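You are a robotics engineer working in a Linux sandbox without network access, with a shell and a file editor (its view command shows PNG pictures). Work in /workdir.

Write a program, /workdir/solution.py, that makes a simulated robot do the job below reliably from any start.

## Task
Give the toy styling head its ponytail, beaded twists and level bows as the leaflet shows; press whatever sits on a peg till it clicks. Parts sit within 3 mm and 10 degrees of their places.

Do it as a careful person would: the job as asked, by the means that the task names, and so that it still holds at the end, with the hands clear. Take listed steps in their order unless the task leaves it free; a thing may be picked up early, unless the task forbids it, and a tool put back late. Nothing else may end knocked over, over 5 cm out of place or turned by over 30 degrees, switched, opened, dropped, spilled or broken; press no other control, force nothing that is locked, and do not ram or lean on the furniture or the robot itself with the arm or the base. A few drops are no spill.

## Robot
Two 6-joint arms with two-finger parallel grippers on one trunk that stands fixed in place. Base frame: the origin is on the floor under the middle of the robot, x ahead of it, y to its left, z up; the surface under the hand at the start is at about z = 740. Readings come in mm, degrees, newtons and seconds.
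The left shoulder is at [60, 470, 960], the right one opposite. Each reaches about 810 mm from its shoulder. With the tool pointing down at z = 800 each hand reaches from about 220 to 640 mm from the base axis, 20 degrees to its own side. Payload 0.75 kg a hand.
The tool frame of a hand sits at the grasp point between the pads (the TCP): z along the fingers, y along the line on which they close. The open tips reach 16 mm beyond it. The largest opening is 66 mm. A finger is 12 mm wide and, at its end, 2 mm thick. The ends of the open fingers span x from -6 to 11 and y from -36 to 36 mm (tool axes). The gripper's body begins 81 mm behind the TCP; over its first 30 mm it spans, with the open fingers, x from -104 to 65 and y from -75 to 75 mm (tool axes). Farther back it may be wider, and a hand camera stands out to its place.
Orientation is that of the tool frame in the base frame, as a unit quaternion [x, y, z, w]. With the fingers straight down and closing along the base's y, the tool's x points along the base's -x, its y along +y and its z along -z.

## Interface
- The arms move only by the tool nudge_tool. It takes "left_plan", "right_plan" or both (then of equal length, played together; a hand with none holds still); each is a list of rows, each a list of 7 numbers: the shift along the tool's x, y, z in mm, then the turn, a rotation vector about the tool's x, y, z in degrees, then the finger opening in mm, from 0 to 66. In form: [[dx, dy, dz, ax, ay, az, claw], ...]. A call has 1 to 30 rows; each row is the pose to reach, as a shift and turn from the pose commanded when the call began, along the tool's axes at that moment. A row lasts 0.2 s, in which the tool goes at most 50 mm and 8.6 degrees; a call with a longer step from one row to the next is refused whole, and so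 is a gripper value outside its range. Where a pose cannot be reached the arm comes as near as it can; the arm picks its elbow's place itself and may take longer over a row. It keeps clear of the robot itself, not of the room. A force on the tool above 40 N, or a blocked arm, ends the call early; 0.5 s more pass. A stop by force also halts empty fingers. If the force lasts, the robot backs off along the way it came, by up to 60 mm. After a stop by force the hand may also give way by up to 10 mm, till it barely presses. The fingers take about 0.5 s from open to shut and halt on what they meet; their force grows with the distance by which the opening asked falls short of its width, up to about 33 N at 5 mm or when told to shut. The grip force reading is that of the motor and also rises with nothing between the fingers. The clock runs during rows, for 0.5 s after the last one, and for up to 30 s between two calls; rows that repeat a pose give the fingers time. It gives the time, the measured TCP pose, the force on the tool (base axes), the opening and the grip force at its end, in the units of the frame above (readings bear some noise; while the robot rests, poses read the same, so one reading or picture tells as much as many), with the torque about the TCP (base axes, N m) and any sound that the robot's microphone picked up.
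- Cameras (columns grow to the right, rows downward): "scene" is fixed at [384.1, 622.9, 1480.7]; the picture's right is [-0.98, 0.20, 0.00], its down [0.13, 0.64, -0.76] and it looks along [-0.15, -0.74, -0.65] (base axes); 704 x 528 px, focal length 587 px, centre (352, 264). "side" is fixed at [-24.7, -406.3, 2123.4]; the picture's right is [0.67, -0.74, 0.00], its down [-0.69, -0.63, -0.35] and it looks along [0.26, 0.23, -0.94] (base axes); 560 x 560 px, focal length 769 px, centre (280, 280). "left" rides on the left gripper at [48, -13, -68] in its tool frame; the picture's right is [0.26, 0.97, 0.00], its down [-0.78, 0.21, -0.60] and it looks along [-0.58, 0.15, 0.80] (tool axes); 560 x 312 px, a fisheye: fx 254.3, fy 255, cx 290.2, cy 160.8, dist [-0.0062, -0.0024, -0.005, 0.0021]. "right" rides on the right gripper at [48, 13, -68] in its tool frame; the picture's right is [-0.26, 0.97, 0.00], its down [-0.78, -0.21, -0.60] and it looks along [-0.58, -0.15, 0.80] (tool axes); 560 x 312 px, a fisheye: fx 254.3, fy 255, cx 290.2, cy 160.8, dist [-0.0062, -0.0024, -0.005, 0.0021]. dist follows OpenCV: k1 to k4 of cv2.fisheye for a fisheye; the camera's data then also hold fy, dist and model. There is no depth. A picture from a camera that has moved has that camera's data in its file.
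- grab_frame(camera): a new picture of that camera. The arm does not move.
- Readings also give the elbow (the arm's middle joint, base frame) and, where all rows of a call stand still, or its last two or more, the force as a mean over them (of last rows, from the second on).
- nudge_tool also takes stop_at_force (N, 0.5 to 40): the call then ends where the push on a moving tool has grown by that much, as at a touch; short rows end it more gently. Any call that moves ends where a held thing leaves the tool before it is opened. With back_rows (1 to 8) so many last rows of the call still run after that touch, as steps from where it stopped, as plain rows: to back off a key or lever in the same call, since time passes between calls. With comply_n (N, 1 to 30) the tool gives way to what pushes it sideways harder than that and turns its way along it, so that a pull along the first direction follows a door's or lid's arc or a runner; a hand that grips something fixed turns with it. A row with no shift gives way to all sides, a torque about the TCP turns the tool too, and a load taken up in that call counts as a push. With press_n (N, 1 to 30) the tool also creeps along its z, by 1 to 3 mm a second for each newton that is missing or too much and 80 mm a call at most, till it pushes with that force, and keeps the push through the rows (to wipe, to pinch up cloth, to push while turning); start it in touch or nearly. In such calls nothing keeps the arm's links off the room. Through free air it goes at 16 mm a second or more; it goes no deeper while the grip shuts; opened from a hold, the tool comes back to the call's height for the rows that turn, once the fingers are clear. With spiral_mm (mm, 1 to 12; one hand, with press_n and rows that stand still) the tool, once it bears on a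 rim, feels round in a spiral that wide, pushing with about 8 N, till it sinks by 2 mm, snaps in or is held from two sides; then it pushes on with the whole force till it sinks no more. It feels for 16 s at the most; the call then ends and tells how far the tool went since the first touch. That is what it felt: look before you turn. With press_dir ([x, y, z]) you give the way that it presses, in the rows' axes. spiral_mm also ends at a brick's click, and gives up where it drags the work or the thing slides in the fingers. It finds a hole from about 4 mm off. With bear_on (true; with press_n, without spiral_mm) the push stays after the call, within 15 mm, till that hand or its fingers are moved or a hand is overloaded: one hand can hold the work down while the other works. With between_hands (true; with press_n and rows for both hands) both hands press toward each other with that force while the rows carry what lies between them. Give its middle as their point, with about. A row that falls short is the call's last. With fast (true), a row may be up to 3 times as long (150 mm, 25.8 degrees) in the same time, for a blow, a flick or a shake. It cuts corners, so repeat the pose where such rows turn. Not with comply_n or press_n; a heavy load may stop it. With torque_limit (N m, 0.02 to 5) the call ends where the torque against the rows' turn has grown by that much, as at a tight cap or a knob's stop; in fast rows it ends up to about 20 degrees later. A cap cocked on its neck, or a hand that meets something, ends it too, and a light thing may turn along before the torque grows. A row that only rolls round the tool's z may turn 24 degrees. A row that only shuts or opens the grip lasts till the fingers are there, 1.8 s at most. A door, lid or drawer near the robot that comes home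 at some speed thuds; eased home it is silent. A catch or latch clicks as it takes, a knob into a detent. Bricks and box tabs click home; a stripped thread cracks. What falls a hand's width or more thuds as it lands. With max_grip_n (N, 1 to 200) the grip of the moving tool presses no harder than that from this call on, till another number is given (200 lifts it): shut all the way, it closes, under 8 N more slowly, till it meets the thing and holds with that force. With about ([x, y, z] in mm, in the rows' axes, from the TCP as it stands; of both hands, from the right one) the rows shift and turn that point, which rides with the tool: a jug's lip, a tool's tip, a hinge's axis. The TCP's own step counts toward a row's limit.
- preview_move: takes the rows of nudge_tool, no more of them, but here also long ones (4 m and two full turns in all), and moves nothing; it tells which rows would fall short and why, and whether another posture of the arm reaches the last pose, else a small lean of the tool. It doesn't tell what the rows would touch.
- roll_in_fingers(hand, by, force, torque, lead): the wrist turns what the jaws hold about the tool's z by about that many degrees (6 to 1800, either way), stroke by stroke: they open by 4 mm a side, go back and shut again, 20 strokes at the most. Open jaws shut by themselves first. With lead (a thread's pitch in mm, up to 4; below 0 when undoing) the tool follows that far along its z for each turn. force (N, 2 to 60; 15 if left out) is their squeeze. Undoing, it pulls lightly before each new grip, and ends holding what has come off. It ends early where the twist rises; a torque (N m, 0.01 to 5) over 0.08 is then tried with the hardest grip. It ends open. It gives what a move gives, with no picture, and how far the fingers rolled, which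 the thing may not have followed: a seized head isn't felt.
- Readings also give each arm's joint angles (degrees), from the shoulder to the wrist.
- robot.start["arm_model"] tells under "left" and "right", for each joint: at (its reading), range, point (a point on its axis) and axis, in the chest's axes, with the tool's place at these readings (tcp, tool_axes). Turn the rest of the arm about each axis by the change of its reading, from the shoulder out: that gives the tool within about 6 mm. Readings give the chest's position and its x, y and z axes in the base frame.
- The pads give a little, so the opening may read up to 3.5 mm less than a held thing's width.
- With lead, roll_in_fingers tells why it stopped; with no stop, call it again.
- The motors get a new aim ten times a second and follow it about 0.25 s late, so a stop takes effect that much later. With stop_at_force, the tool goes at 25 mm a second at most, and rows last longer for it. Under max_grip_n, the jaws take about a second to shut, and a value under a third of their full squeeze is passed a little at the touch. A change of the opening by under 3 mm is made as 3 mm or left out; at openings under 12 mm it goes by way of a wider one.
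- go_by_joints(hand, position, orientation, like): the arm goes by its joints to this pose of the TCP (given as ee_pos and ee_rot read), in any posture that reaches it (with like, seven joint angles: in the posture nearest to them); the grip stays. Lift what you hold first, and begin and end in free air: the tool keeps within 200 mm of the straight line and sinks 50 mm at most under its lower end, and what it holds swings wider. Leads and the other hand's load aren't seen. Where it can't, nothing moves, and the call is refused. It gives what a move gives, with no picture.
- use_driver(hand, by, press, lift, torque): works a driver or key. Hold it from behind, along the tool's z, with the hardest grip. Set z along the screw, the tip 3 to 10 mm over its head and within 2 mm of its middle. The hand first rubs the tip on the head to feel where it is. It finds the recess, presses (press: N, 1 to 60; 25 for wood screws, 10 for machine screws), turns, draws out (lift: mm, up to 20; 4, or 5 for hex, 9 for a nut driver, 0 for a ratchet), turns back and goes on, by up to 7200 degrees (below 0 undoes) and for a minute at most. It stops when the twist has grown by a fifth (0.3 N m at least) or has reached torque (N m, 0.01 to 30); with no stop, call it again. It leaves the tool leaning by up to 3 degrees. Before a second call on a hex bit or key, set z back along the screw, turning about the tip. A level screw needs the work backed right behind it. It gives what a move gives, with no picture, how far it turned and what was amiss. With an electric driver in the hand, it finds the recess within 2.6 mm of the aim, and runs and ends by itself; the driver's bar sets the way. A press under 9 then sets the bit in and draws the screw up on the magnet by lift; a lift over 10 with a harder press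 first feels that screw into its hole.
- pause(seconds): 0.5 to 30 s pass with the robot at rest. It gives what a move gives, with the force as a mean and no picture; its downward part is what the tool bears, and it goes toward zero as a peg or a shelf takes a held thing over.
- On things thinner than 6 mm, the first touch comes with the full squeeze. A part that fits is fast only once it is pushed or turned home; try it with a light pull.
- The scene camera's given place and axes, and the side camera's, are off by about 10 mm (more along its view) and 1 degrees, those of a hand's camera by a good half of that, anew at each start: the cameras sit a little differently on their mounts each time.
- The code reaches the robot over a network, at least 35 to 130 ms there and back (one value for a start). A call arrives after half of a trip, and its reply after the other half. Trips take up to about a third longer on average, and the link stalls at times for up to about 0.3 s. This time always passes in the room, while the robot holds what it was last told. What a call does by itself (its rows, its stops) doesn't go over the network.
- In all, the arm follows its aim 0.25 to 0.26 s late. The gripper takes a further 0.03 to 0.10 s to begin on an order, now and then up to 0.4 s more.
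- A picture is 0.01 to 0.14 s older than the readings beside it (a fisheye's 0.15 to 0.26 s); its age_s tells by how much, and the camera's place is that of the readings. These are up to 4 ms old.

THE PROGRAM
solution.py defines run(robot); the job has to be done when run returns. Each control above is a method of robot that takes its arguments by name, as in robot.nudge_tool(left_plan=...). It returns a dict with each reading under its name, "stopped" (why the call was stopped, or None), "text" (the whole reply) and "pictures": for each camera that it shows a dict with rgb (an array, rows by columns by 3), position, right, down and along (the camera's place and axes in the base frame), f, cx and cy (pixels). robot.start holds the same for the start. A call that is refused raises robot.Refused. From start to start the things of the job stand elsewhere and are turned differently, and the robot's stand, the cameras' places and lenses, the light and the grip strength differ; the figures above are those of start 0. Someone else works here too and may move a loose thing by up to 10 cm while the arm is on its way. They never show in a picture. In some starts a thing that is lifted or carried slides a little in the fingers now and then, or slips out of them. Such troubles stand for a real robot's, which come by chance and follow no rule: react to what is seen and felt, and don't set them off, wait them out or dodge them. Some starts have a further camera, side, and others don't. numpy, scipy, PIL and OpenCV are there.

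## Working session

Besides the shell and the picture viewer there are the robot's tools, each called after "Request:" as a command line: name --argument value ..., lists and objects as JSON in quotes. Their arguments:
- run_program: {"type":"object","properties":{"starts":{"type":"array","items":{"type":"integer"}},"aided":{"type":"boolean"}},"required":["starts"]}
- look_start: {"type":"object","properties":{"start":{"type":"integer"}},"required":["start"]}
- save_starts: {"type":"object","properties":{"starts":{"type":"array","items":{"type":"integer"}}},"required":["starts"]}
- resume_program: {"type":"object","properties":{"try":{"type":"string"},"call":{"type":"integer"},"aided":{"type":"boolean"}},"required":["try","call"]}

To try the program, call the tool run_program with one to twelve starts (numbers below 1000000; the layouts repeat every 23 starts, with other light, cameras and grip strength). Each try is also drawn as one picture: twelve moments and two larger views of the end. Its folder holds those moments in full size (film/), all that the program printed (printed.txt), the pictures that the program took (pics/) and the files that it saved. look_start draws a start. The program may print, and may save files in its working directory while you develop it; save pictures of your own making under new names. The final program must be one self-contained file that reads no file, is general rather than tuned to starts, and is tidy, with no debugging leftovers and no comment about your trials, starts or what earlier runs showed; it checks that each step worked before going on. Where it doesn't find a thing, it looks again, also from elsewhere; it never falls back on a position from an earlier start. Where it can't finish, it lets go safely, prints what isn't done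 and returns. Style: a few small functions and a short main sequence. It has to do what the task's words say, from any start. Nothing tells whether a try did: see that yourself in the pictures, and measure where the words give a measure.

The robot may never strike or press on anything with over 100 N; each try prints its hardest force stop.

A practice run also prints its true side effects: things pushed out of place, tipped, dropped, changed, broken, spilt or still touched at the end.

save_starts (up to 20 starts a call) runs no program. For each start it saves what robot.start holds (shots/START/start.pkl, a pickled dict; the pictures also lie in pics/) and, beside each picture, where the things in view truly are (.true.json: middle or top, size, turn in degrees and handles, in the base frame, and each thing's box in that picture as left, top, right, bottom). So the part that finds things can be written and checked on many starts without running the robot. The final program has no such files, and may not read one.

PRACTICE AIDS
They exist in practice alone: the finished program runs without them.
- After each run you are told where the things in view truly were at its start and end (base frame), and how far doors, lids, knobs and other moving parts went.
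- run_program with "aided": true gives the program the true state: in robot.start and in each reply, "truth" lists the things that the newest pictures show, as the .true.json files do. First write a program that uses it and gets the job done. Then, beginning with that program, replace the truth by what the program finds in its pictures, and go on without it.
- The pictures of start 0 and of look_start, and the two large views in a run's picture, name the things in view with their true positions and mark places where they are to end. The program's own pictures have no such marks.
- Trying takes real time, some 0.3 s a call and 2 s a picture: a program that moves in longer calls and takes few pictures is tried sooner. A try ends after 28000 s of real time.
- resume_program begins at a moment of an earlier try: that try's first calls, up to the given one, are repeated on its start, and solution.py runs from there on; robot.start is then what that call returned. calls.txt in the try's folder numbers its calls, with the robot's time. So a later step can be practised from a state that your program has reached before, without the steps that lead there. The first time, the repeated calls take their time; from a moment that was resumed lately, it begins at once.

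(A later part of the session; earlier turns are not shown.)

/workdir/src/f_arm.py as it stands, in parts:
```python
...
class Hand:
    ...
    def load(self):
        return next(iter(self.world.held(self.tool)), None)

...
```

```bash
cd /workdir && cat src/e_plan.py dev.py build.py tools.py t6.py
```

```text
# ---------------------------------------------------------------- planning

TILTS = {False: (-50, -44, -38, -28, -14, 0, 10, 20, 28, 36, 44),
         True: (-140, -130, -120, -105, -90, -75, -60, -50, -40, 50, 60, 75, 90, 105, 120, 135)}
# Points of the finger pads, best first: off their middle line, and back from their tips.
PAD = np.array([(0, 11), (0, 9), (0, 7), (0, 5.5), (1.5, 5), (-1.5, 5), (0, 4), (2.2, 4), (-2.2, 4),
                (0, 3), (3, 3), (-3, 3), (3.5, 2), (-3.5, 2)])
HOVER = 45      # distance from which a part is looked at and taken
STANDOFF = 25   # distance from the tip of a pin at which a part is lined up


def obstacles(world, leave_out=()):
    """Spheres that fill the robot's stand, all things that have been seen, and the easel and wall behind the head."""
    spheres = [[(110, y, 793, 42) for y in range(-600, 601, 30)]]
    if world.head.known:
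        easel = world.head.pose @ shift(164, -124) @ turn('y', 36)
        sheet = apply(easel, corners([37], np.arange(-165, 166, 30), np.arange(0, 301, 30)))
        edges = apply(easel, corners([11], (-199, 199), np.arange(0, 331, 15)))
        spheres += [[(*p, 40) for p in sheet], [(*p, 14) for p in edges], [(easel[0, 3] + 190 + 1e6, 0, TABLE, 1e6)]]
    spheres += [spheres_of(b, b.place()) for b in world.things if b.known and b not in leave_out]
    return np.concatenate(spheres)


def gripper_boxes(opening):
    """The gripper as boxes in the tool's frame: (low corner, high corner, the room it should be left)."""
    boxes = [((-22, -76, -102), (24, 76, -66), 3), ((-114, -24, -143), (22, 24, -92), 4),
             ((24, -26, -96), (67, 26, -68), 3), ((-48, -48, -230), (48, 48, -138), 4)]
    for x0, x1, thickness, z0, z1, room in ((-2.5, 8, 3.5, 12, 16, 0), (-4.5, 10, 5.7, 6, 12, 0), (-7.5, 12.5, 10.7, -6, 6, 0),
                                            (-13, 16, 17.5, -22, -6, 0), (-18, 24, 25, -34, -22, 1), (-23, 30, 36, -70, -34, 1)):
        boxes += [((x0, opening / 2, z0), (x1, opening / 2 + thickness, z1), room),
                  ((x0, -opening / 2 - thickness, z0), (x1, -opening / 2, z1), room)]
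    return boxes


def box_clearance(frames, boxes, spheres):
    """For each frame, how far its boxes stay from all spheres, up to 30 mm."""
    centres = apply(inv(frames), spheres[:, :3])
    lows, highs, _ = zip(*boxes)
    near = norm(np.clip(centres, np.min(lows, 0), np.max(highs, 0)) - centres, axis=-1) < spheres[:, 3] + 35
    gaps, centres = np.full(near.shape, 30.0), centres[near]
    gaps[near] = np.min([norm(np.clip(centres, low, high) - centres, axis=-1) - room for low, high, room in boxes], 0) \
        - np.broadcast_to(spheres[:, 3], near.shape)[near]
    return np.minimum(gaps.min(-1), 30)


def clearance(side, q, boxes, spheres):
    """How far the gripper and the forearm stay from all spheres, and how far the gripper stays over the table."""
    frames = links(side, q)
    room = np.minimum(box_clearance(frames[-1], boxes, spheres),
                      box_clearance(frames[2], [((-35, -35, 0), (35, 35, 330), 5)], spheres))
    heights = [apply(frames[-1], corners(*zip(low, high)))[..., 2].min(-1) - extra for low, high, extra in boxes]
    return room, np.min(heights, 0) - TABLE


def strain(q):
    """How awkward a posture is: infinite beyond the joints' range, large with a straight elbow or wrist."""
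    _, lean, elbow, twist, wrist, roll = np.moveaxis(q, -1, 0)
    cost = (3 * ramp(lean, 62, 69) ** 2 + 3 * ramp(elbow, 70, 32) ** 2 + (twist / 120) ** 2
            + 2 * ramp(wrist, 40, 15) ** 2 + (roll / 300) ** 2)
    return np.where(((q > LOWEST) & (q < HIGHEST)).all(-1), cost, np.inf)


def stroke_costs(side, strokes, boxes, spheres):
    """The cost of each stroke, a row of tool poses: infinite where it is out of reach or runs into something."""
    q = inverse(side, strokes)
    costs = strain(q).max(-1)
    fine = np.isfinite(costs)
    if fine.any():
        room, height = clearance(side, q[fine], boxes, spheres)
        room, height = room.min(-1), height.min(-1)
        costs[fine] += np.where((room > -3) & (height > -1), 9 * ramp(room, 8, -3) ** 2 + 2 * ramp(height, 0.5, -1), np.inf)
    return costs


def grasp(hold, tilt, skew=0.0, pad=PAD[3]):
    """The tool's pose in a part's frame, with the hold at this point of the pads.

    The tilt leans the tool from the part's axis, so that the camera comes nearer to that axis.
    A skew is undone by the part itself as the fingers close on it.
    """
    return hold.place @ turn('x', skew) @ turn('y', 180 + tilt) @ shift(pad[..., 0] - 2.7, 0, pad[..., 1] - 16)


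def spins(shape, step=15):
    return turn('z', np.arange(0, 360, step if shape.round else 180))


def backed_off(tools):
    return tools[..., None, :, :] @ shift(z=-np.array([0, HOVER / 2, HOVER]))


def seat_strokes(seats, travel, held):
    """The tool's way with a part held so: down along the pin onto each of the seats, then back without it."""
    down = seats[:, None] @ shift(z=np.array([travel + STANDOFF, travel / 2])) @ inv(held)
    return np.concatenate([down, backed_off(seats @ inv(held))], 1)


class Take(NamedTuple):
    cost: float
    hand: str
    hold: Hold
    tool: np.ndarray    # the tool's pose in the part's frame as the fingers close
    spin: np.ndarray    # the turn of the hold about the part's axis


def takes(shape, pose, spheres, thorough=False):
    """For each hand, hold and tilt, the best way to take a part that rests at this pose."""
    best, turns = {}, spins(shape, 6 if thorough else 15)
    for (number, hold), tilt in product(enumerate(shape.holds), TILTS[shape.lies]):
        skews = np.unique(np.linspace(-hold.skew, hold.skew, 7) * thorough)
        tools = pose @ turns[:, None, None] @ grasp(hold, tilt, skews[:, None], PAD)
        reach = hold.opening / 2 + 2
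        clear = apply(tools, corners((-2.5, 8), (-reach, reach), [16]))[..., 2].min(-1) > TABLE + 1.5
        spin, skew = np.nonzero(clear.any(-1) & (tools[..., 0, 2, 2] < -0.55))
        pad = clear[spin, skew].argmax(-1)
        tools, extra = tools[spin, skew, pad], abs(skews[skew]) / 12 + 4 * ramp(pad, 2, 13) ** 2 + (not hold.firm)
        for hand, side in SIDES.items() if len(tools) else []:
            costs = stroke_costs(side, backed_off(tools), gripper_boxes(hold.opening), spheres) + extra
            k = costs.argmin()
            best[hand, number, tilt] = Take(costs[k], hand, hold, inv(pose) @ tools[k], turns[spin[k]])
    return best


def seat_costs(world, part, carrier, step):
    """For each hand, firm hold and tilt, how well a part can be brought to its seat."""
    shape, costs = part.shape, {}
    seats, spheres = carrier.place() @ step.seat @ spins(shape), obstacles(world, [part] + stack(world, carrier))
    for (hand, side), (number, hold), tilt in product(SIDES.items(), enumerate(shape.holds), TILTS[shape.lies]):
        if hold.firm:
            strokes = seat_strokes(seats, step.travel, inv(grasp(hold, tilt)))
            lean = ((tilt - 50) / 90) ** 2 if shape.lies else ((tilt - 28) / 35) ** 2
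            costs[hand, number, tilt] = stroke_costs(side, strokes, gripper_boxes(hold.opening), spheres).min() + lean
    return costs


def stack(world, carrier):
    """The parts on the same pin as a part that goes onto this carrier."""
    return [part for part in world.parts if carrier is not world.head and carrier in (part, part.parent)]


def best_take(options, onward):
    """The take that costs least together with what comes after it."""
    return min((take._replace(cost=take.cost + onward.get(key, np.inf)) for key, take in options.items()),
               key=lambda take: take.cost)


def free_spots(world, part):
    """Poses on the mat, well clear of all else, where a part can be put down to be taken anew."""
    spheres, shape, head = obstacles(world, [part]), part.shape, world.head.pose[:2, 3]
    spheres = spheres[spheres[:, 2] < TABLE + 220]
    spots = [head + (x, y) for x in range(-200, 41, 30) for y in range(-260, 261, 30)
             if (norm(spheres[:, :2] - head - (x, y), axis=1) - spheres[:, 3]).min() > (45 if shape.lies else 32)]
    spots.sort(key=lambda spot: norm(spot - (310, 0.3 * part.pose[1, 3])))
    yaws = range(0, 360, 45) if shape.lies else [0] if shape.round else range(0, 180, 45)
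    return [shift(x, y, TABLE) @ turn('z', yaw) @ shape.rest for x, y in spots[:36:3] for yaw in yaws]


def plan_carry(world, part, carrier, step):
    """How to take a part, and the spot on the mat where it has to be put down on its way, if any."""
    shape, spheres = part.shape, obstacles(world, [part])
    sources, seats = takes(shape, part.pose, spheres), seat_costs(world, part, carrier, step)
    if best_take(sources, seats).cost > 3:
        sources = takes(shape, part.pose, spheres, thorough=True)
    best = best_take(sources, seats), None
    for spot in free_spots(world, part):
        if best[0].cost <= min(take.cost for take in sources.values()) + min(seats.values()) + 4.5:
            break
        between = takes(shape, spot, spheres)
        onward = best_take(between, seats).cost + 3
        take = best_take(sources, {key: down.cost + onward for key, down in between.items()})
        if take.cost < best[0].cost:
            best = take, spot
    return best


def route(side, start, goal, boxes, spheres):
    """Postures that lead from start to goal in free air: straight if possible, else with the arm raised."""
    routes = []
    for rise, fold in product((0, 6, 12, 20, 30, 42), (0, 1, -0.5)):
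        lift = np.array([0, -rise, fold * rise, 0, 0, 0])
        stops = np.array([start, start + lift, goal + lift, goal])
        if rise and ((stops[1:3, 1:3] < [-90, 20]).any() or (stops[1:3, 2] > 170).any()):
            continue
        q = np.concatenate([np.linspace(a, b, 2 + int(abs(b - a).max() / 2)) for a, b in zip(stops, stops[1:])])
        at = forward(side, q)[:, :3, 3]
        wanted = np.minimum(0.3 * np.minimum(norm(at - at[0], axis=1), norm(at - at[-1], axis=1)), 25)
        routes.append(((np.minimum(*clearance(side, q, boxes, spheres)) - wanted).min(), stops))
        if routes[-1][0] > 0:
            break
    return max(routes, key=lambda r: r[0])
import pickle as _pk, time as _tm
np.set_printoptions(suppress=True,linewidth=200,precision=2)
class Dev:
    def __init__(s,robot):
        s.r=robot; s.start=robot.start; s.Refused=robot.Refused; s.log=[('start',{},s.strip(robot.start))]; s.n=0
    def strip(s,rep):
        rep=dict(rep)
        if rep.get('pictures'): rep['pictures']={c:{k:v for k,v in p.items() if k!='rgb'} for c,p in rep['pictures'].items()}
        return rep
    def __getattr__(s,name):
        def call(**kw):
            s.n+=1
            try: rep=getattr(s.r,name)(**kw)
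            except s.Refused as e:
                s.log.append((name,kw,{'refused':str(e)})); print('#',s.n,'REFUSED',name,e); raise
            s.log.append((name,kw,s.strip(rep)))
            if rep.get('stopped'): rep_s=rep['stopped'].split(':')[-1].split(';')[0][:60]
            extra=[l for l in rep.get('text','').split('\n') if name!='grab_frame' and l and not l.startswith(('left_','right_','chest','t:','left joints','right joints','stop'))]
            if extra or rep.get('stopped'): print('#',s.n,name[:5],rep.get('stopped') and rep_s,*extra)
            return rep
        return call
    def save(s): _pk.dump(s.log,open('log.pkl','wb'))
_run=run
def run(robot):
    d=Dev(robot); t0=_tm.time(); c0=_tm.process_time()
    try: _run(d)
    finally:
        d.save(); print('calls',d.n,'real',round(_tm.time()-t0),'cpu',round(_tm.process_time()-c0))
def rel(world,a,b,seat=np.eye(4)):
    n=len(world.covariance); T=inv(a.place())@b.place(); R=b.sensitivity(n)-adjoint(inv(T))@a.sensitivity(n)
    return np.sqrt(np.diag(R@world.covariance@R.T)).round(1)
import sys,glob
def source(): return '\n\n'.join(open(f).read() for f in sorted(glob.glob('/workdir/src/*.py')))
if __name__=='__main__':
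    s=source()
    if len(sys.argv)==1: s=''.join(l for l in s.splitlines(True) if '# DEV' not in l)
    for f in sys.argv[1:]: s+='\n\n'+open(f).read()
    open('/workdir/solution.py','w').write(s); open('/workdir/sol.py','w').write(source())
import os; os.environ['OMP_NUM_THREADS']='1'; os.environ['OPENBLAS_NUM_THREADS']='1'
import build,sys,time,pickle,glob; exec(compile(build.source(),'sol.py','exec')); open('/workdir/sol.py','w').write(build.source())
_d=open('/workdir/dev.py').read(); exec(_d[_d.index('def rel('):])
from lay import truth
from mont import mont
np.set_printoptions(suppress=True,linewidth=200,precision=2)
HEAD={0:(378,-100),3:(478,100),4:(428,0),9:(428,-100),10:(478,50),12:(478,-50),18:(478,-150)}
for L,p in (((1,2,11,14,19,22),(428,-150)),((5,13),(478,-100)),((6,15),(378,-100)),((7,8,17,20),(428,-50)),((16,21),(428,50))):
    for i in L: HEAD[i]=p
NM={'ponytail stem':'stem','pink toy scrunchie':'scrunchie','yellow ponytail ring':'ring','curly hair puff':'puff','green toy bow':'bow'}
def short(n): return NM.get(n) or n.split()[0]+' '+n.split()[-1]
def tpose(t):
    n=short(t['name']); sh=SHAPES[n]; x,y,_=t['centre']
    if sh.lies: return shift(x,y,TABLE)@turn('z',t['yaw']-(90 if n=='stem' else 0))@shift(20-t['size'][2]/2)@sh.rest
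    return shift(x,y,TABLE)@turn('z',t['yaw']+90)
def tparts(i): return [(short(t['name']),tpose(t)) for t in truth(i%23) if short(t['name']) in SHAPES]
def make(i):
    w=World(); w.put(w.head,None,shift(*HEAD[i%23],TABLE),np.ones(6))
    for n,T in tparts(i):
        w.put(next(p for p in w.missing() if p.name==n),None,T,np.ones(6))
    return w
def errors(w,i):
    T=tparts(i); out=[]
    for p in w.parts:
        if not p.known: out.append(p.name+':?'); continue
        if p.parent: continue
        d=min((t for n,t in T if n==p.name),key=lambda t:norm(t[:3,3]-p.pose[:3,3]))
        e=p.pose[:3,3]-d[:3,3]; s=f'{p.name[:2]+p.name.split()[-1][:2]}:{e[0]:.0f},{e[1]:.0f}'
        if p.shape.lies or not p.shape.round: a=to_vector(p.pose@inv(d))[5]; s+=f'/{(a+90)%180-90 if not p.shape.round else a:.0f}'
        out.append(s)
    return ' '.join(out)
def overlay(world,camera,picture,rgb,sc=2,text=''):
    im=cv2.resize((255*(rgb[...,::-1]/255.)**.75).astype(np.uint8),None,fx=sc,fy=sc,interpolation=cv2.INTER_CUBIC)
    outs,_=world.view(camera,picture,[(b,b.place()) for b in world.things if b.known])
    for b,O in outs.items():
        col=(0,255,255) if b.fit and b.fit>SEEN else (0,0,255)
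        for o in O:
            for u in np.round(((o.pixels+.5)*sc-.5)*16).astype(int): cv2.circle(im,tuple(map(int,u)),12,col,-1,cv2.LINE_AA,4)
        if O and b.fit is not None: cv2.putText(im,f'{b.fit*10:.0f}',tuple(map(int,O[0].pixels.max(0)*sc)),0,.4,(255,0,0),1)
    cv2.putText(im,text,(3,14),0,.5,(0,255,255),1)
    return im
class End(BaseException): pass
class Replay:
    class Refused(Exception): pass
    def __init__(s,run,last=10**9):
        run=str(run).split(':')+['*']; s.dir=glob.glob(f'/workdir/runs/{int(run[0]):03d}_start{run[1]}')[0]; s.no=int(s.dir.split('start')[1].split('_')[0]); s.log=pickle.load(open(s.dir+'/log.pkl','rb')); s.start=s.log[0][2]; s.n=0; s.last=last
        F=sorted((f for f in glob.glob(s.dir+'/pics/*.png') if '/000_' not in f),key=lambda f:int(f.split('/')[-1].split('_')[0])); s.files=dict(zip([i for i,e in enumerate(s.log) if e[0]=='grab_frame'],F))
    def __getattr__(s,name):
        def call(**kw):
            s.n+=1
            if s.n>=len(s.log) or s.n>s.last or s.log[s.n][0]!=name: print('replay ends at',s.n,name); raise End
            rep=s.log[s.n][2]
            if name=='grab_frame':
                c=kw['camera']; s.rgb=cv2.imread(s.files[s.n])[...,::-1].copy(); rep=dict(rep,pictures={c:dict(rep['pictures'][c],rgb=s.rgb)})
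            return rep
        return call
from tools import *
import io,contextlib
# usage: t6.py script run first last [cols scale]  -> overlays of pictures with call numbers in range
exec(open(sys.argv[1]).read()); _l=Hand.look
def look(s,**k):
    _l(s,**k)
    if r.n>=int(sys.argv[3]): ims.append(overlay(s.world,s.camera,Picture(dict(r.log[r.n][2]['pictures'][s.name],rgb=r.rgb)),r.rgb,text=str(r.n)))
Hand.look=look
r=Replay(sys.argv[2],int(sys.argv[4])); ims=[]
try:
    with contextlib.redirect_stdout(io.StringIO()): run(r)
except End: pass
mont(ims,'v/a.png',int((sys.argv+[3])[5]),float((sys.argv+[.5,.5])[6]))
```

```bash
cd /workdir && sed -n 75,220p runs/012_start21/printed.txt | cut -c1-200
```

```text
   approach 0.76 1.18 [-0.1  0.7  0.2 -0.   0.1  0. ]
   at [ 1.  -4.  -1.9  0.5  0.2 -0.8] [0.3 0.2 0.3 0.2 0.2 0.2]
   gap 19.8 20.4
   held 0.82 [-0.  -0.  -1.2 -0.7 -0.6 -1.3] [0.4 0.2 0.6 0.4 0.9 1. ]
   spin cost 1.6
   lined [-0.1  0.2 10.8 -0.1 -0.   0. ] [0.4 0.3 0.5] F [-1.  3.  3.] fit 0.78 0.98
   lower [ 4.2  0.1  6.4  0.6 -0.6 -0.5] [0.5 0.4 0.6] F [-10.  -7.  18.] fit 0.78 0.98
   remedy [ 4.3  0.   6.1  0.5 -0.5 -0.4] [0.5 0.4 0.6] F [-7.  1. 11.] fit 0.78 0.98
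# 170 nudge  it sank and bears again, or is held from two sides the right tool went since the first touch: [1.0, 2.8, -2.4]
   remedy [ 6.  -0.1  3.2  0.9 -3.  -0.6] [0.5 0.5 0.6] F [-0. -2.  2.] fit 0.78 0.98
   press 10 [ 6.4  0.2  2.7  0.5 -2.7 -0.6] [0.5 0.5 0.6] F [-1.  1.  2.] fit 0.78 0.98
   press 17 [ 6.3  0.2  2.4  0.  -1.9 -0.7] [0.5 0.5 0.6] F [-3.  1. 12.] fit 0.78 0.98
   press 24 [ 6.5  0.4  2.1 -0.3 -0.8 -0.8] [0.6 0.5 0.6] F [-5. -1. 19.] fit 0.78 0.98
   press 30 [ 6.8  0.5  0.3 -0.6  1.  -0.8] [0.6 0.5 0.7] F [-6.  4. 21.] fit 0.78 0.98
   lined [-0.3 -0.  10.8  0.1  0.1  0.1] [3.  0.6 3. ] F [-4. -4.  9.] fit 0.39 0.94
   lower [ 6.1 -0.2  5.6  0.2 -0.6 -0.2] [3.  0.6 3.1] F [-3. -5. 10.] fit 0.39 0.94
   remedy [ 7.8 -4.7  4.4 -0.4 -0.3 -0.6] [3.  0.6 3.1] F [2. 3. 2.] fit 0.39 0.94
# 190 nudge  it sank and bears again, or is held from two sides the right tool went since the first touch: [5.4, 5.8, -6.2]
   remedy [17.2 -7.7 -4.4  0.6 -1.3 -3.4] [3.  0.7 3.1] F [-1. -1.  0.] fit 0.39 0.94
   press 10 [17.3 -7.4 -4.9  0.9 -1.  -3.2] [3.  0.7 3.1] F [-0.  3.  3.] fit 0.39 0.94
   press 17 [17.4 -7.3 -5.3  1.2 -0.3 -3.6] [3.  0.7 3.1] F [-5. -1. 13.] fit 0.39 0.94
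   lined [-0.  -0.5 11.9  0.1  0.  -0.1] [3.  0.6 3. ] F [-4. -4.  9.] fit 0.37 0.99
   lower [ 6.3 -0.7  5.1  0.3 -0.6 -0.3] [3.  0.6 3. ] F [-3. -4. 10.] fit 0.37 0.99
   remedy [ 7.9 -3.6  4.1  0.1 -0.4 -0.4] [3.  0.6 3.1] F [2. 4. 1.] fit 0.37 0.99
   lower [ 7.  -2.1  5.  -0.  -0.7 -0.4] [3.  0.6 3.1] F [ 2. -5. -4.] fit 0.37 0.99
   remedy [ 8.3 -5.5  3.8 -0.5 -0.5 -0.9] [3.  0.7 3.1] F [0. 2. 5.] fit 0.37 0.99
# 209 nudge  it sank and bears again, or is held from two sides the right tool went since the first touch: [6.0, 5.9, -6.2]
   remedy [17.2 -7.3 -4.4  0.4 -1.6 -2.5] [3.  0.7 3.1] F [-1. -1.  1.] fit 0.37 0.99
   press 10 [17.4 -7.2 -4.9  0.6 -1.  -2.8] [3.  0.7 3.1] F [-4. -2.  5.] fit 0.37 0.99
   press 17 [17.3 -7.2 -5.2  0.7 -0.1 -3.3] [3.  0.7 3.1] F [-7. -3. 16.] fit 0.37 0.99
   lined [ 0.1  0.2 11.   0.2  0.  -0.3] [3.  0.6 3. ] F [-4. -5.  9.] fit 0.37 0.99
   lower [ 6.1 -0.5  5.2  0.5 -0.5 -0.7] [3.  0.6 3. ] F [-4. -4. 10.] fit 0.37 0.99
   remedy [ 7.2 -1.9  4.2  0.4 -0.1 -0.7] [3.  0.6 3. ] F [1. 5. 2.] fit 0.37 0.99
# 226 nudge  it sank and bears again, or is held from two sides the right tool went since the first touch: [4.2, 4.3, -3.0]
   remedy [18.2 -5.4 -4.7  1.3 -1.1 -0. ] [3.  0.7 3.1] F [ 1. -1. -1.] fit 0.37 0.99
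   press 10 [18.8 -5.2 -5.3  1.2 -0.8  0.1] [3.  0.7 3.1] F [-0.  1.  1.] fit 0.37 0.99
blue twist: the part does not go onto its pin
   spin cost 1.9
   left 0.77 1.11 [ 0.5  4.8  3.2  5.3 -0.5 -0. ]
blue twist right 2.4 tilt 75  call 238
   approach 0.84 1.04 [-0.1 -0.3  0.9 -0.5  0.1  0. ]
   approach 0.72 1.07 [-0.2 -0.3  1.1 -0.6  0.1  0. ]
   at [ 0.1  0.6  0.9  0.   0.2 -0.1] [0.4 0.2 0.3 0.2 0.2 0.2]
   gap 20.1 20.4
   held 0.85 [ 0.5 -0.1 -1.2 -0.1 -2.2 -0.4] [0.6 0.2 0.5 0.4 1.5 1. ]
   spin cost 3.3
   lined [ 0.6  0.3 12.   0.3 -0.  -0.1] [0.4 0.4 0.4] F [-0. -6. -6.] fit 0.87 0.95
   lower [ 2.2  0.1  7.2  0.5 -1.  -0.4] [0.5 0.4 0.5] F [-10.  -4.  18.] fit 0.87 0.95
   remedy [ 2.2  0.1  6.9  0.3 -0.9 -0.3] [0.5 0.4 0.5] F [-2.  3.  5.] fit 0.87 0.95
# 261 nudge  it sank and bears again, or is held from two sides the right tool went since the first touch: [3.8, 8.2, -6.4]
   remedy [ 8.  -0.7 -3.8 -0.4 -3.2 -2.6] [0.6 0.5 0.6] F [-5. -3.  7.] fit 0.87 0.95
   press 10 [ 8.3 -0.6 -4.  -0.5 -3.2 -2.6] [0.6 0.6 0.6] F [-10.  -5.  13.] fit 0.87 0.95
   press 17 [ 8.5 -0.5 -4.5 -0.7 -2.9 -2.7] [0.6 0.6 0.6] F [-14.  -5.  25.] fit 0.87 0.95
   press 24 [ 8.9 -0.5 -4.9 -0.8 -2.3 -3.1] [0.6 0.6 0.6] F [-21.  -3.  31.] fit 0.87 0.95
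# 265 nudge  the force on the tool passed its limit at 49 N (the reading
   press 30 [ 8.4 -0.9 -4.1 -0.8 -2.2 -3.3] [0.6 0.6 0.6] F [-6. -2.  7.] fit 0.87 0.95
   route -1.2
   route -16.0
# 280 nudge  the force on the tool passed its limit at 40 N (the reading
# 281 nudge  the force on the tool passed its limit at 40 N (the reading
   lined [-37.9  42.1  -4.1  -0.4   1.9   3.8] [0.8 0.4 0.4] F [ 1.  1. -3.] fit 0.99 0.9
   press 10 [-41.3  45.2 -12.2  -0.5   3.8   4.8] [0.8 0.4 0.4] F [-1.  1.  1.] fit 0.99 0.9
   route -19.0
   route -13.5
# 288 nudge None right hand out of reach, approached as far as the arm can: row 1 (row 1: the arm would meet the robot's body; short by 24.0 mm and 3.0 degrees)
# 290 nudge None right hand out of reach, approached as far as the arm can: row 1 (row 1: the arm would meet the robot's body; short by 15.0 mm and 1.0 degrees)
# 291 nudge None the right forearm leant on something, up to 17 N
# 292 nudge None right hand out of reach, approached as far as the arm can: row 2 (row 2: the arm would meet the robot's body; short by 9.0 mm and 0.0 degrees) the right forearm leant on something, up
# 294 nudge None right hand out of reach, approached as far as the arm can: row 1 (row 1: the arm would meet the robot's body; short by 14.0 mm and 1.0 degrees)
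# 295 nudge None the right forearm leant on something, up to 17 N
# 296 nudge None the right forearm leant on something, up to 18 N
   lined [-50.5  16.1 -11.1  -0.8  -2.3  -3.9] [0.6 0.3 0.3] F [  2.   3. -19.] fit 0.94 0.87
# 297 nudge None right hand out of reach, approached as far as the arm can: row 3 (row 3: the arm would meet the robot's body; short by 9.0 mm and 1.0 degrees) the right forearm leant on something, up
# 298 nudge None the right forearm leant on something, up to 18 N
   route -5.2
   route -25.2
# 301 nudge None right hand out of reach, approached as far as the arm can: row 1 (row 1: the arm would meet the robot's body; short by 10.0 mm and 1.0 degrees) the right wrist leant on something, up 
# 303 nudge None right hand out of reach, approached as far as the arm can: row 1 (row 1: the arm would meet the robot's body; short by 14.0 mm and 0.0 degrees) the right wrist leant on something, up 
# 304 nudge None right hand out of reach, approached as far as the arm can: row 1 (row 1: the arm would meet the robot's body; short by 15.0 mm and 1.0 degrees) the right wrist leant on something, up 
# 305 nudge None right hand out of reach, approached as far as the arm can: row 1 (row 1: the arm would meet the robot's body; short by 15.0 mm and 1.0 degrees) the right wrist leant on something, up 
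# 307 nudge None right hand out of reach, approached as far as the arm can: row 1 (row 1: the arm would meet the robot's body; short by 15.0 mm and 1.0 degrees) the right wrist leant on something, up 
# 308 nudge None right hand out of reach, approached as far as the arm can: row 1 (row 1: the arm would meet the robot's body; short by 15.0 mm and 1.0 degrees) the right wrist leant on something, up 
# 309 nudge None right hand out of reach, approached as far as the arm can: row 1 (row 1: the arm would meet the robot's body; short by 14.0 mm and 1.0 degrees) the right wrist leant on something, up 
   lined [-90.5  57.  -32.    0.5   2.4   2.6] [0.5 0.2 0.2] F [2. 2. 3.] fit 1.0 0.86
# 310 nudge None right hand out of reach, approached as far as the arm can: row 1 (row 1: the arm would meet the robot's body; short by 8.0 mm and 0.0 degrees) the right wrist leant on something, up t
# 311 nudge None the right wrist leant on something, up to 10 N
# 312 nudge  the arm was blocked (hand on something outside)
blue twist: the part does not go onto its pin
   spin cost inf
   spin cost inf
   spin cost inf
   spin cost inf
   spin cost inf
   spin cost inf
   spin cost inf
   spin cost inf
   spin cost inf
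   spin cost inf
   spin cost inf
   spin cost inf
   spin cost inf
   spin cost inf
   spin cost inf
   spin cost inf
   spin cost inf
   spin cost inf
   spin cost inf
   spin cost inf
   spin cost inf
   spin cost inf
   spin cost inf
   spin cost inf
   spin cost inf
   spin cost inf
   spin cost inf
   spin cost inf
   spin cost inf
   spin cost inf
   spin cost inf
   spin cost inf
   spin cost inf
   spin cost inf
   spin cost inf
   spin cost inf
   spin cost inf
   spin cost inf
   spin cost inf
   spin cost inf
   spin cost inf
   spin cost inf
   spin cost inf
   spin cost inf
   spin cost inf
   spin cost inf
   spin cost inf
   spin cost inf
   spin cost inf
   spin cost inf
   spin cost inf
   spin cost inf
   spin cost inf
   spin cost inf
   spin cost inf
   spin cost inf
   spin cost inf
   spin cost inf
```

```bash
cd /workdir && : > empty.py && python3 - <<'E'
import pickle,numpy as np
L=pickle.load(open('runs/012_start21/log.pkl','rb'))
for i,(n,kw,r) in enumerate(L):
    if 148<=i<=176 or 250<=i<=284:
        if 'left_joint angles' in r: print(i,n[:5],r['t'],np.delete(r['left_joint angles'],2).round(),np.delete(r['right_joint angles'],2).round(1),r['right_ee_pos'],r['right_contact_force'],r['right_ft_torque'])
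        else: print(i,n,kw)
E
python3 t6.py empty.py 12 155 182 2 0.8
```

```text
148 grab_frame {'camera': 'right'}
149 nudge 231.4 [ 10. -25. 105.   0.  95.   0.] [  38.5   67.4   40.1   27.1   81.6 -122.8] [442.6, -50.2, 753.4] [4.7, 2.3, 3.0] [-0.25, 0.17, 0.13]
150 nudge 232.6 [ 10. -25. 105.   0.  95.   0.] [  38.5   67.2   40.6   27.3   81.4 -122.8] [442.2, -50.9, 752.8] [9.2, 7.4, -7.1] [0.06, -0.16, -0.06]
151 nudge 233.6 [ 10. -25. 105.   0.  95.   0.] [  38.5   66.8   40.9   27.2   81.1 -123.2] [442.8, -50.0, 755.8] [22.5, 16.7, -7.0] [-0.05, 0.3, 0.09]
152 grab_frame {'camera': 'right'}
153 nudge 235.3 [ 10. -25. 105.   0.  95.   0.] [  38.5   66.5   41.5   27.3   80.7 -123.4] [442.6, -50.2, 755.9] [21.7, 16.7, -1.4] [-0.15, 0.27, 0.13]
154 nudge 237.1 [ 10. -25. 105.   0.  95.   0.] [  36.2   65.8   33.5   26.6   88.7 -121.7] [467.1, -61.1, 803.8] [-5.5, -4.1, -4.0] [0.24, -0.18, -0.16]
155 grab_frame {'camera': 'right'}
156 nudge 242.8 [ 10. -25. 105.   0.  95.   0.] [ 61.6  19.4 103.6 -98.7  46.7   0.4] [440.8, -68.7, 1003.8] [5.0, 12.1, -3.3] [0.04, -0.11, -0.28]
157 nudge 245.1 [ 10. -25. 105.   0.  95.   0.] [  66.7   24.8  118.  -124.4   38.2   25.1] [355.8, -40.6, 885.1] [1.0, 2.3, 4.1] [-0.08, 0.33, 0.02]
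158 grab_frame {'camera': 'right'}
159 nudge 247.2 [ 10. -25. 105.   0.  95.   0.] [  69.1   22.5  104.6 -105.1   34.3    1.3] [360.7, 12.7, 957.5] [-0.5, -0.6, -6.7] [-0.05, -0.27, -0.17]
160 grab_frame {'camera': 'right'}
161 nudge 249.1 [ 10. -25. 105.   0.  95.   0.] [  61.1   28.   105.  -119.3   30.7   13.8] [413.9, -11.7, 911.1] [0.4, 1.5, 2.2] [0.1, -0.19, -0.32]
162 grab_frame {'camera': 'right'}
163 nudge 250.5 [ 10. -25. 105.   0.  95.   0.] [  62.5   30.5  102.5 -118.    31.1   12.9] [408.8, 3.4, 902.5] [-3.9, -9.0, 4.7] [-0.05, 0.26, 0.13]
164 grab_frame {'camera': 'right'}
165 nudge 251.7 [ 10. -25. 105.   0.  95.   0.] [  63.    31.7  101.6 -118.2   31.8   13.5] [407.8, 8.5, 897.8] [-4.5, -9.6, 4.8] [-0.04, 0.29, 0.13]
166 nudge 252.7 [ 10. -25. 105.   0.  95.   0.] [  63.    31.4  101.6 -118.1   31.9   13.3] [408.3, 8.4, 901.3] [4.8, 10.2, -5.9] [0.02, 0.08, -0.01]
167 nudge 253.9 [ 10. -25. 105.   0.  95.   0.] [  63.1   31.6  101.6 -118.2   32.1   13.3] [407.5, 8.6, 899.2] [0.1, -0.1, 3.8] [-0.08, 0.14, 0.16]
168 nudge 255.5 [ 10. -25. 105.   0.  95.   0.] [  63.2   33.   100.2 -117.7   32.8   13.6] [411.0, 12.1, 895.4] [-8.9, -17.5, 8.5] [-0.07, 0.17, 0.21]
169 nudge 257.3 [ 10. -25. 105.   0.  95.   0.] [  63.1   33.   100.2 -117.8   32.6   13.6] [411.1, 12.2, 895.1] [-5.1, -7.8, 9.1] [0.13, -0.23, -0.33]
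170 nudge 271.0 [ 10. -25. 105.   0.  95.   0.] [  64.1   34.6   98.8 -116.    35.9   12.8] [411.9, 15.4, 892.8] [-0.3, -2.4, -0.1] [0.06, -0.2, -0.17]
171 nudge 272.9 [ 10. -25. 105.   0.  95.   0.] [  64.    34.5   98.6 -115.8   35.3   12.2] [412.3, 15.8, 892.7] [-0.4, -0.9, 2.3] [-0.01, -0.35, -0.3]
172 nudge 274.7 [ 10. -25. 105.   0.  95.   0.] [  63.7   34.3   98.7 -115.5   34.2   11.4] [412.4, 15.8, 892.8] [-1.8, -8.6, 9.0] [0.02, -0.21, -0.43]
173 nudge 276.5 [ 10. -25. 105.   0.  95.   0.] [  63.3   33.9   98.8 -115.4   32.6   10.9] [412.9, 16.0, 892.9] [-3.3, -15.1, 13.0] [0.02, -0.49, -0.36]
174 nudge 278.3 [ 10. -25. 105.   0.  95.   0.] [  62.6   33.5   98.8 -116.1   30.2   11. ] [413.3, 16.7, 891.7] [-2.5, -12.7, 17.5] [0.03, -0.2, -0.4]
175 nudge 280.7 [ 10. -25. 105.   0.  95.   0.] [  62.6   33.4   98.9 -116.    30.1   10.7] [413.4, 15.7, 892.0] [-4.7, -5.3, -4.7] [-0.09, 0.03, 0.12]
176 nudge 283.3 [ 10. -25. 105.   0.  95.   0.] [  61.7   26.7  105.  -120.1   31.1   14.3] [410.5, -6.7, 926.4] [6.7, 11.3, -6.2] [0.0, 0.27, 0.12]
250 nudge 397.5 [ 10. -25. 105.  -0.  95.   0.] [  76.1   36.   100.  -113.5   61.6   12.2] [348.2, 24.5, 931.9] [0.1, -2.5, -7.2] [0.08, -0.27, -0.14]
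251 grab_frame {'camera': 'right'}
252 nudge 399.5 [ 10. -25. 105.  -0.  95.   0.] [  66.7   38.9  100.4 -123.2   57.5   18.7] [414.8, -1.8, 907.1] [-0.6, -1.3, 3.0] [0.12, -0.21, -0.29]
253 grab_frame {'camera': 'right'}
254 nudge 400.6 [ 10. -25. 105.  -0.  95.   0.] [  67.5   41.4   97.9 -122.7   58.    18.1] [412.2, 9.1, 898.1] [-3.1, -10.0, 5.1] [-0.1, 0.18, 0.26]
255 grab_frame {'camera': 'right'}
256 nudge 401.8 [ 10. -25. 105.  -0.  95.   0.] [  67.9   42.9   96.  -121.7   58.6   17.6] [412.6, 14.1, 893.6] [-2.9, -8.8, 4.1] [-0.04, 0.23, 0.24]
257 nudge 403.0 [ 10. -25. 105.  -0.  95.   0.] [  67.9   42.9   96.  -121.9   58.5   17.9] [412.6, 14.8, 894.2] [-1.0, -0.7, -7.2] [0.08, -0.23, -0.21]
258 nudge 404.0 [ 10. -25. 105.  -0.  95.   0.] [  67.9   42.7   96.  -121.9   58.3   17.9] [412.2, 15.3, 895.1] [-0.4, 0.3, -8.1] [0.09, -0.19, -0.28]
259 nudge 406.2 [ 10. -25. 105.  -0.  95.   0.] [  68.3   44.1   94.1 -120.7   59.1   17.3] [413.1, 19.1, 892.0] [-7.8, -17.7, 8.4] [-0.04, 0.15, 0.2]
260 nudge 407.8 [ 10. -25. 105.  -0.  95.   0.] [  68.3   44.2   94.1 -120.8   59.1   17.2] [413.1, 19.3, 891.8] [-2.2, -2.0, 5.9] [0.03, 0.07, -0.16]
261 nudge 421.1 [ 10. -25. 105.  -0.  95.   0.] [  69.1   47.5   88.4 -115.8   60.4   12.6] [417.8, 28.4, 885.1] [-3.7, -8.3, 2.2] [-0.01, -0.05, 0.11]
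262 nudge 423.1 [ 10. -25. 105.  -0.  95.   0.] [  69.1   47.5   88.3 -115.8   60.3   12.5] [418.0, 28.7, 885.0] [-8.3, -14.1, 4.4] [0.1, -0.33, -0.36]
263 nudge 424.9 [ 10. -25. 105.  -0.  95.   0.] [  69.    47.4   88.3 -115.7   59.9   12.2] [418.2, 29.1, 884.9] [-11.1, -24.2, 12.0] [0.09, -0.27, 0.05]
264 nudge 426.7 [ 10. -25. 105.  -0.  95.   0.] [  68.9   47.1   88.3 -115.3   59.1   11.7] [418.6, 29.4, 884.7] [-17.4, -28.5, 17.4] [0.02, -0.07, 0.13]
265 nudge 427.8 [ 10. -25. 105.  -0.  95.   0.] [  68.9   46.9   88.6 -115.    59.    11.6] [418.3, 28.6, 885.0] [-4.7, -7.0, 2.9] [0.02, 0.29, 0.1]
266 nudge 429.1 [ 10. -25. 105.  -0.  95.   0.] [  68.9   46.9   88.5 -114.8   59.    11.4] [418.3, 28.4, 885.2] [-2.8, -6.3, -6.4] [0.02, -0.05, 0.09]
267 nudge 431.7 [ 10. -25. 105.  -0.  95.   0.] [  66.8   38.5   99.6 -123.9   58.2   19.2] [415.5, 2.9, 919.5] [3.4, 11.7, -7.4] [0.08, -0.17, -0.22]
268 go_by 432.5 [ 10. -25. 105.  -0.  95.   0.] [  66.8   38.4  100.  -123.7   57.9   18.9] [414.9, 1.6, 916.1] [3.3, 5.8, -2.2] [-0.06, 0.1, 0.02]
269 nudge 434.3 [ 10. -25. 105.  -0.  95.   0.] [  73.1   41.   109.4 -121.7   66.3   27.6] [358.2, -24.2, 864.2] [1.1, 3.3, 3.4] [-0.06, 0.27, -0.01]
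270 grab_frame {'camera': 'right'}
271 nudge 436.8 [ 10. -25. 105.  -0.  95.   0.] [  78.9   61.6   65.9 -107.4   87.9    0.4] [357.7, 54.4, 910.5] [-1.8, -14.6, 6.1] [-0.11, 0.11, 0.31]
272 grab_frame {'camera': 'right'}
273 nudge 438.8 [ 10. -25. 105.  -0.  95.   0.] [  76.2   57.2   75.5 -114.4   83.2    8.9] [372.8, 48.6, 913.6] [-8.5, 18.8, -7.1] [0.28, 0.18, -0.48]
274 grab_frame {'camera': 'right'}
275 nudge 441.4 [ 10. -25. 105.  -0.  95.   0.] [  76.    59.7   70.9 -114.2   84.2    6.2] [377.4, 54.2, 913.1] [-15.8, -7.9, 12.7] [-0.1, 0.85, -0.09]
276 nudge 443.8 [ 10. -25. 105.  -0.  95.   0.] [  76.    59.8   71.  -114.6   84.4    6.3] [377.0, 54.2, 913.1] [-14.8, -6.8, 15.3] [-0.05, 0.24, -0.33]
277 nudge 446.2 [ 10. -25. 105.  -0.  95.   0.] [  76.    59.8   71.1 -114.7   84.4    6.6] [377.0, 54.2, 913.0] [-15.8, -7.2, 16.4] [0.04, 0.3, -0.33]
278 grab_frame {'camera': 'right'}
279 nudge 448.4 [ 10. -25. 105.  -0.  95.   0.] [  76.1   60.6   69.4 -113.9   85.     3.9] [377.4, 54.8, 913.0] [-23.8, -18.0, 23.4] [-0.36, 0.77, -0.31]
280 nudge 449.3 [ 10. -25. 105.  -0.  95.   0.] [  76.2   60.8   68.8 -113.7   85.1    2.9] [377.5, 55.8, 913.6] [0.4, 0.0, -0.3] [-0.06, -0.01, 0.09]
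281 nudge 451.7 [ 10. -25. 105.  -0.  95.   0.] [  76.2   60.8   68.4 -113.    85.     3.4] [377.8, 55.7, 913.6] [0.2, 3.0, -0.6] [0.01, -0.06, -0.15]
282 nudge 453.7 [ 10. -25. 105.  -0.  95.   0.] [  76.7   60.8   68.7 -113.7   83.5    3.8] [372.4, 63.1, 910.6] [-0.7, -0.3, 1.7] [0.09, -0.11, -0.31]
283 nudge 455.1 [ 10. -25. 105.  -0.  95.   0.] [  76.7   60.3   68.8 -114.3   83.4    4.4] [372.0, 64.8, 916.8] [2.9, 15.9, -9.7] [-0.05, 0.24, 0.04]
284 nudge 459.7 [ 10. -25. 105.  -0.  95.   0.] [  69.9   56.6   75.9 -113.5   83.4    8.8] [428.2, 7.2, 915.4] [2.6, 10.4, -7.3] [0.07, -0.19, -0.05]
```

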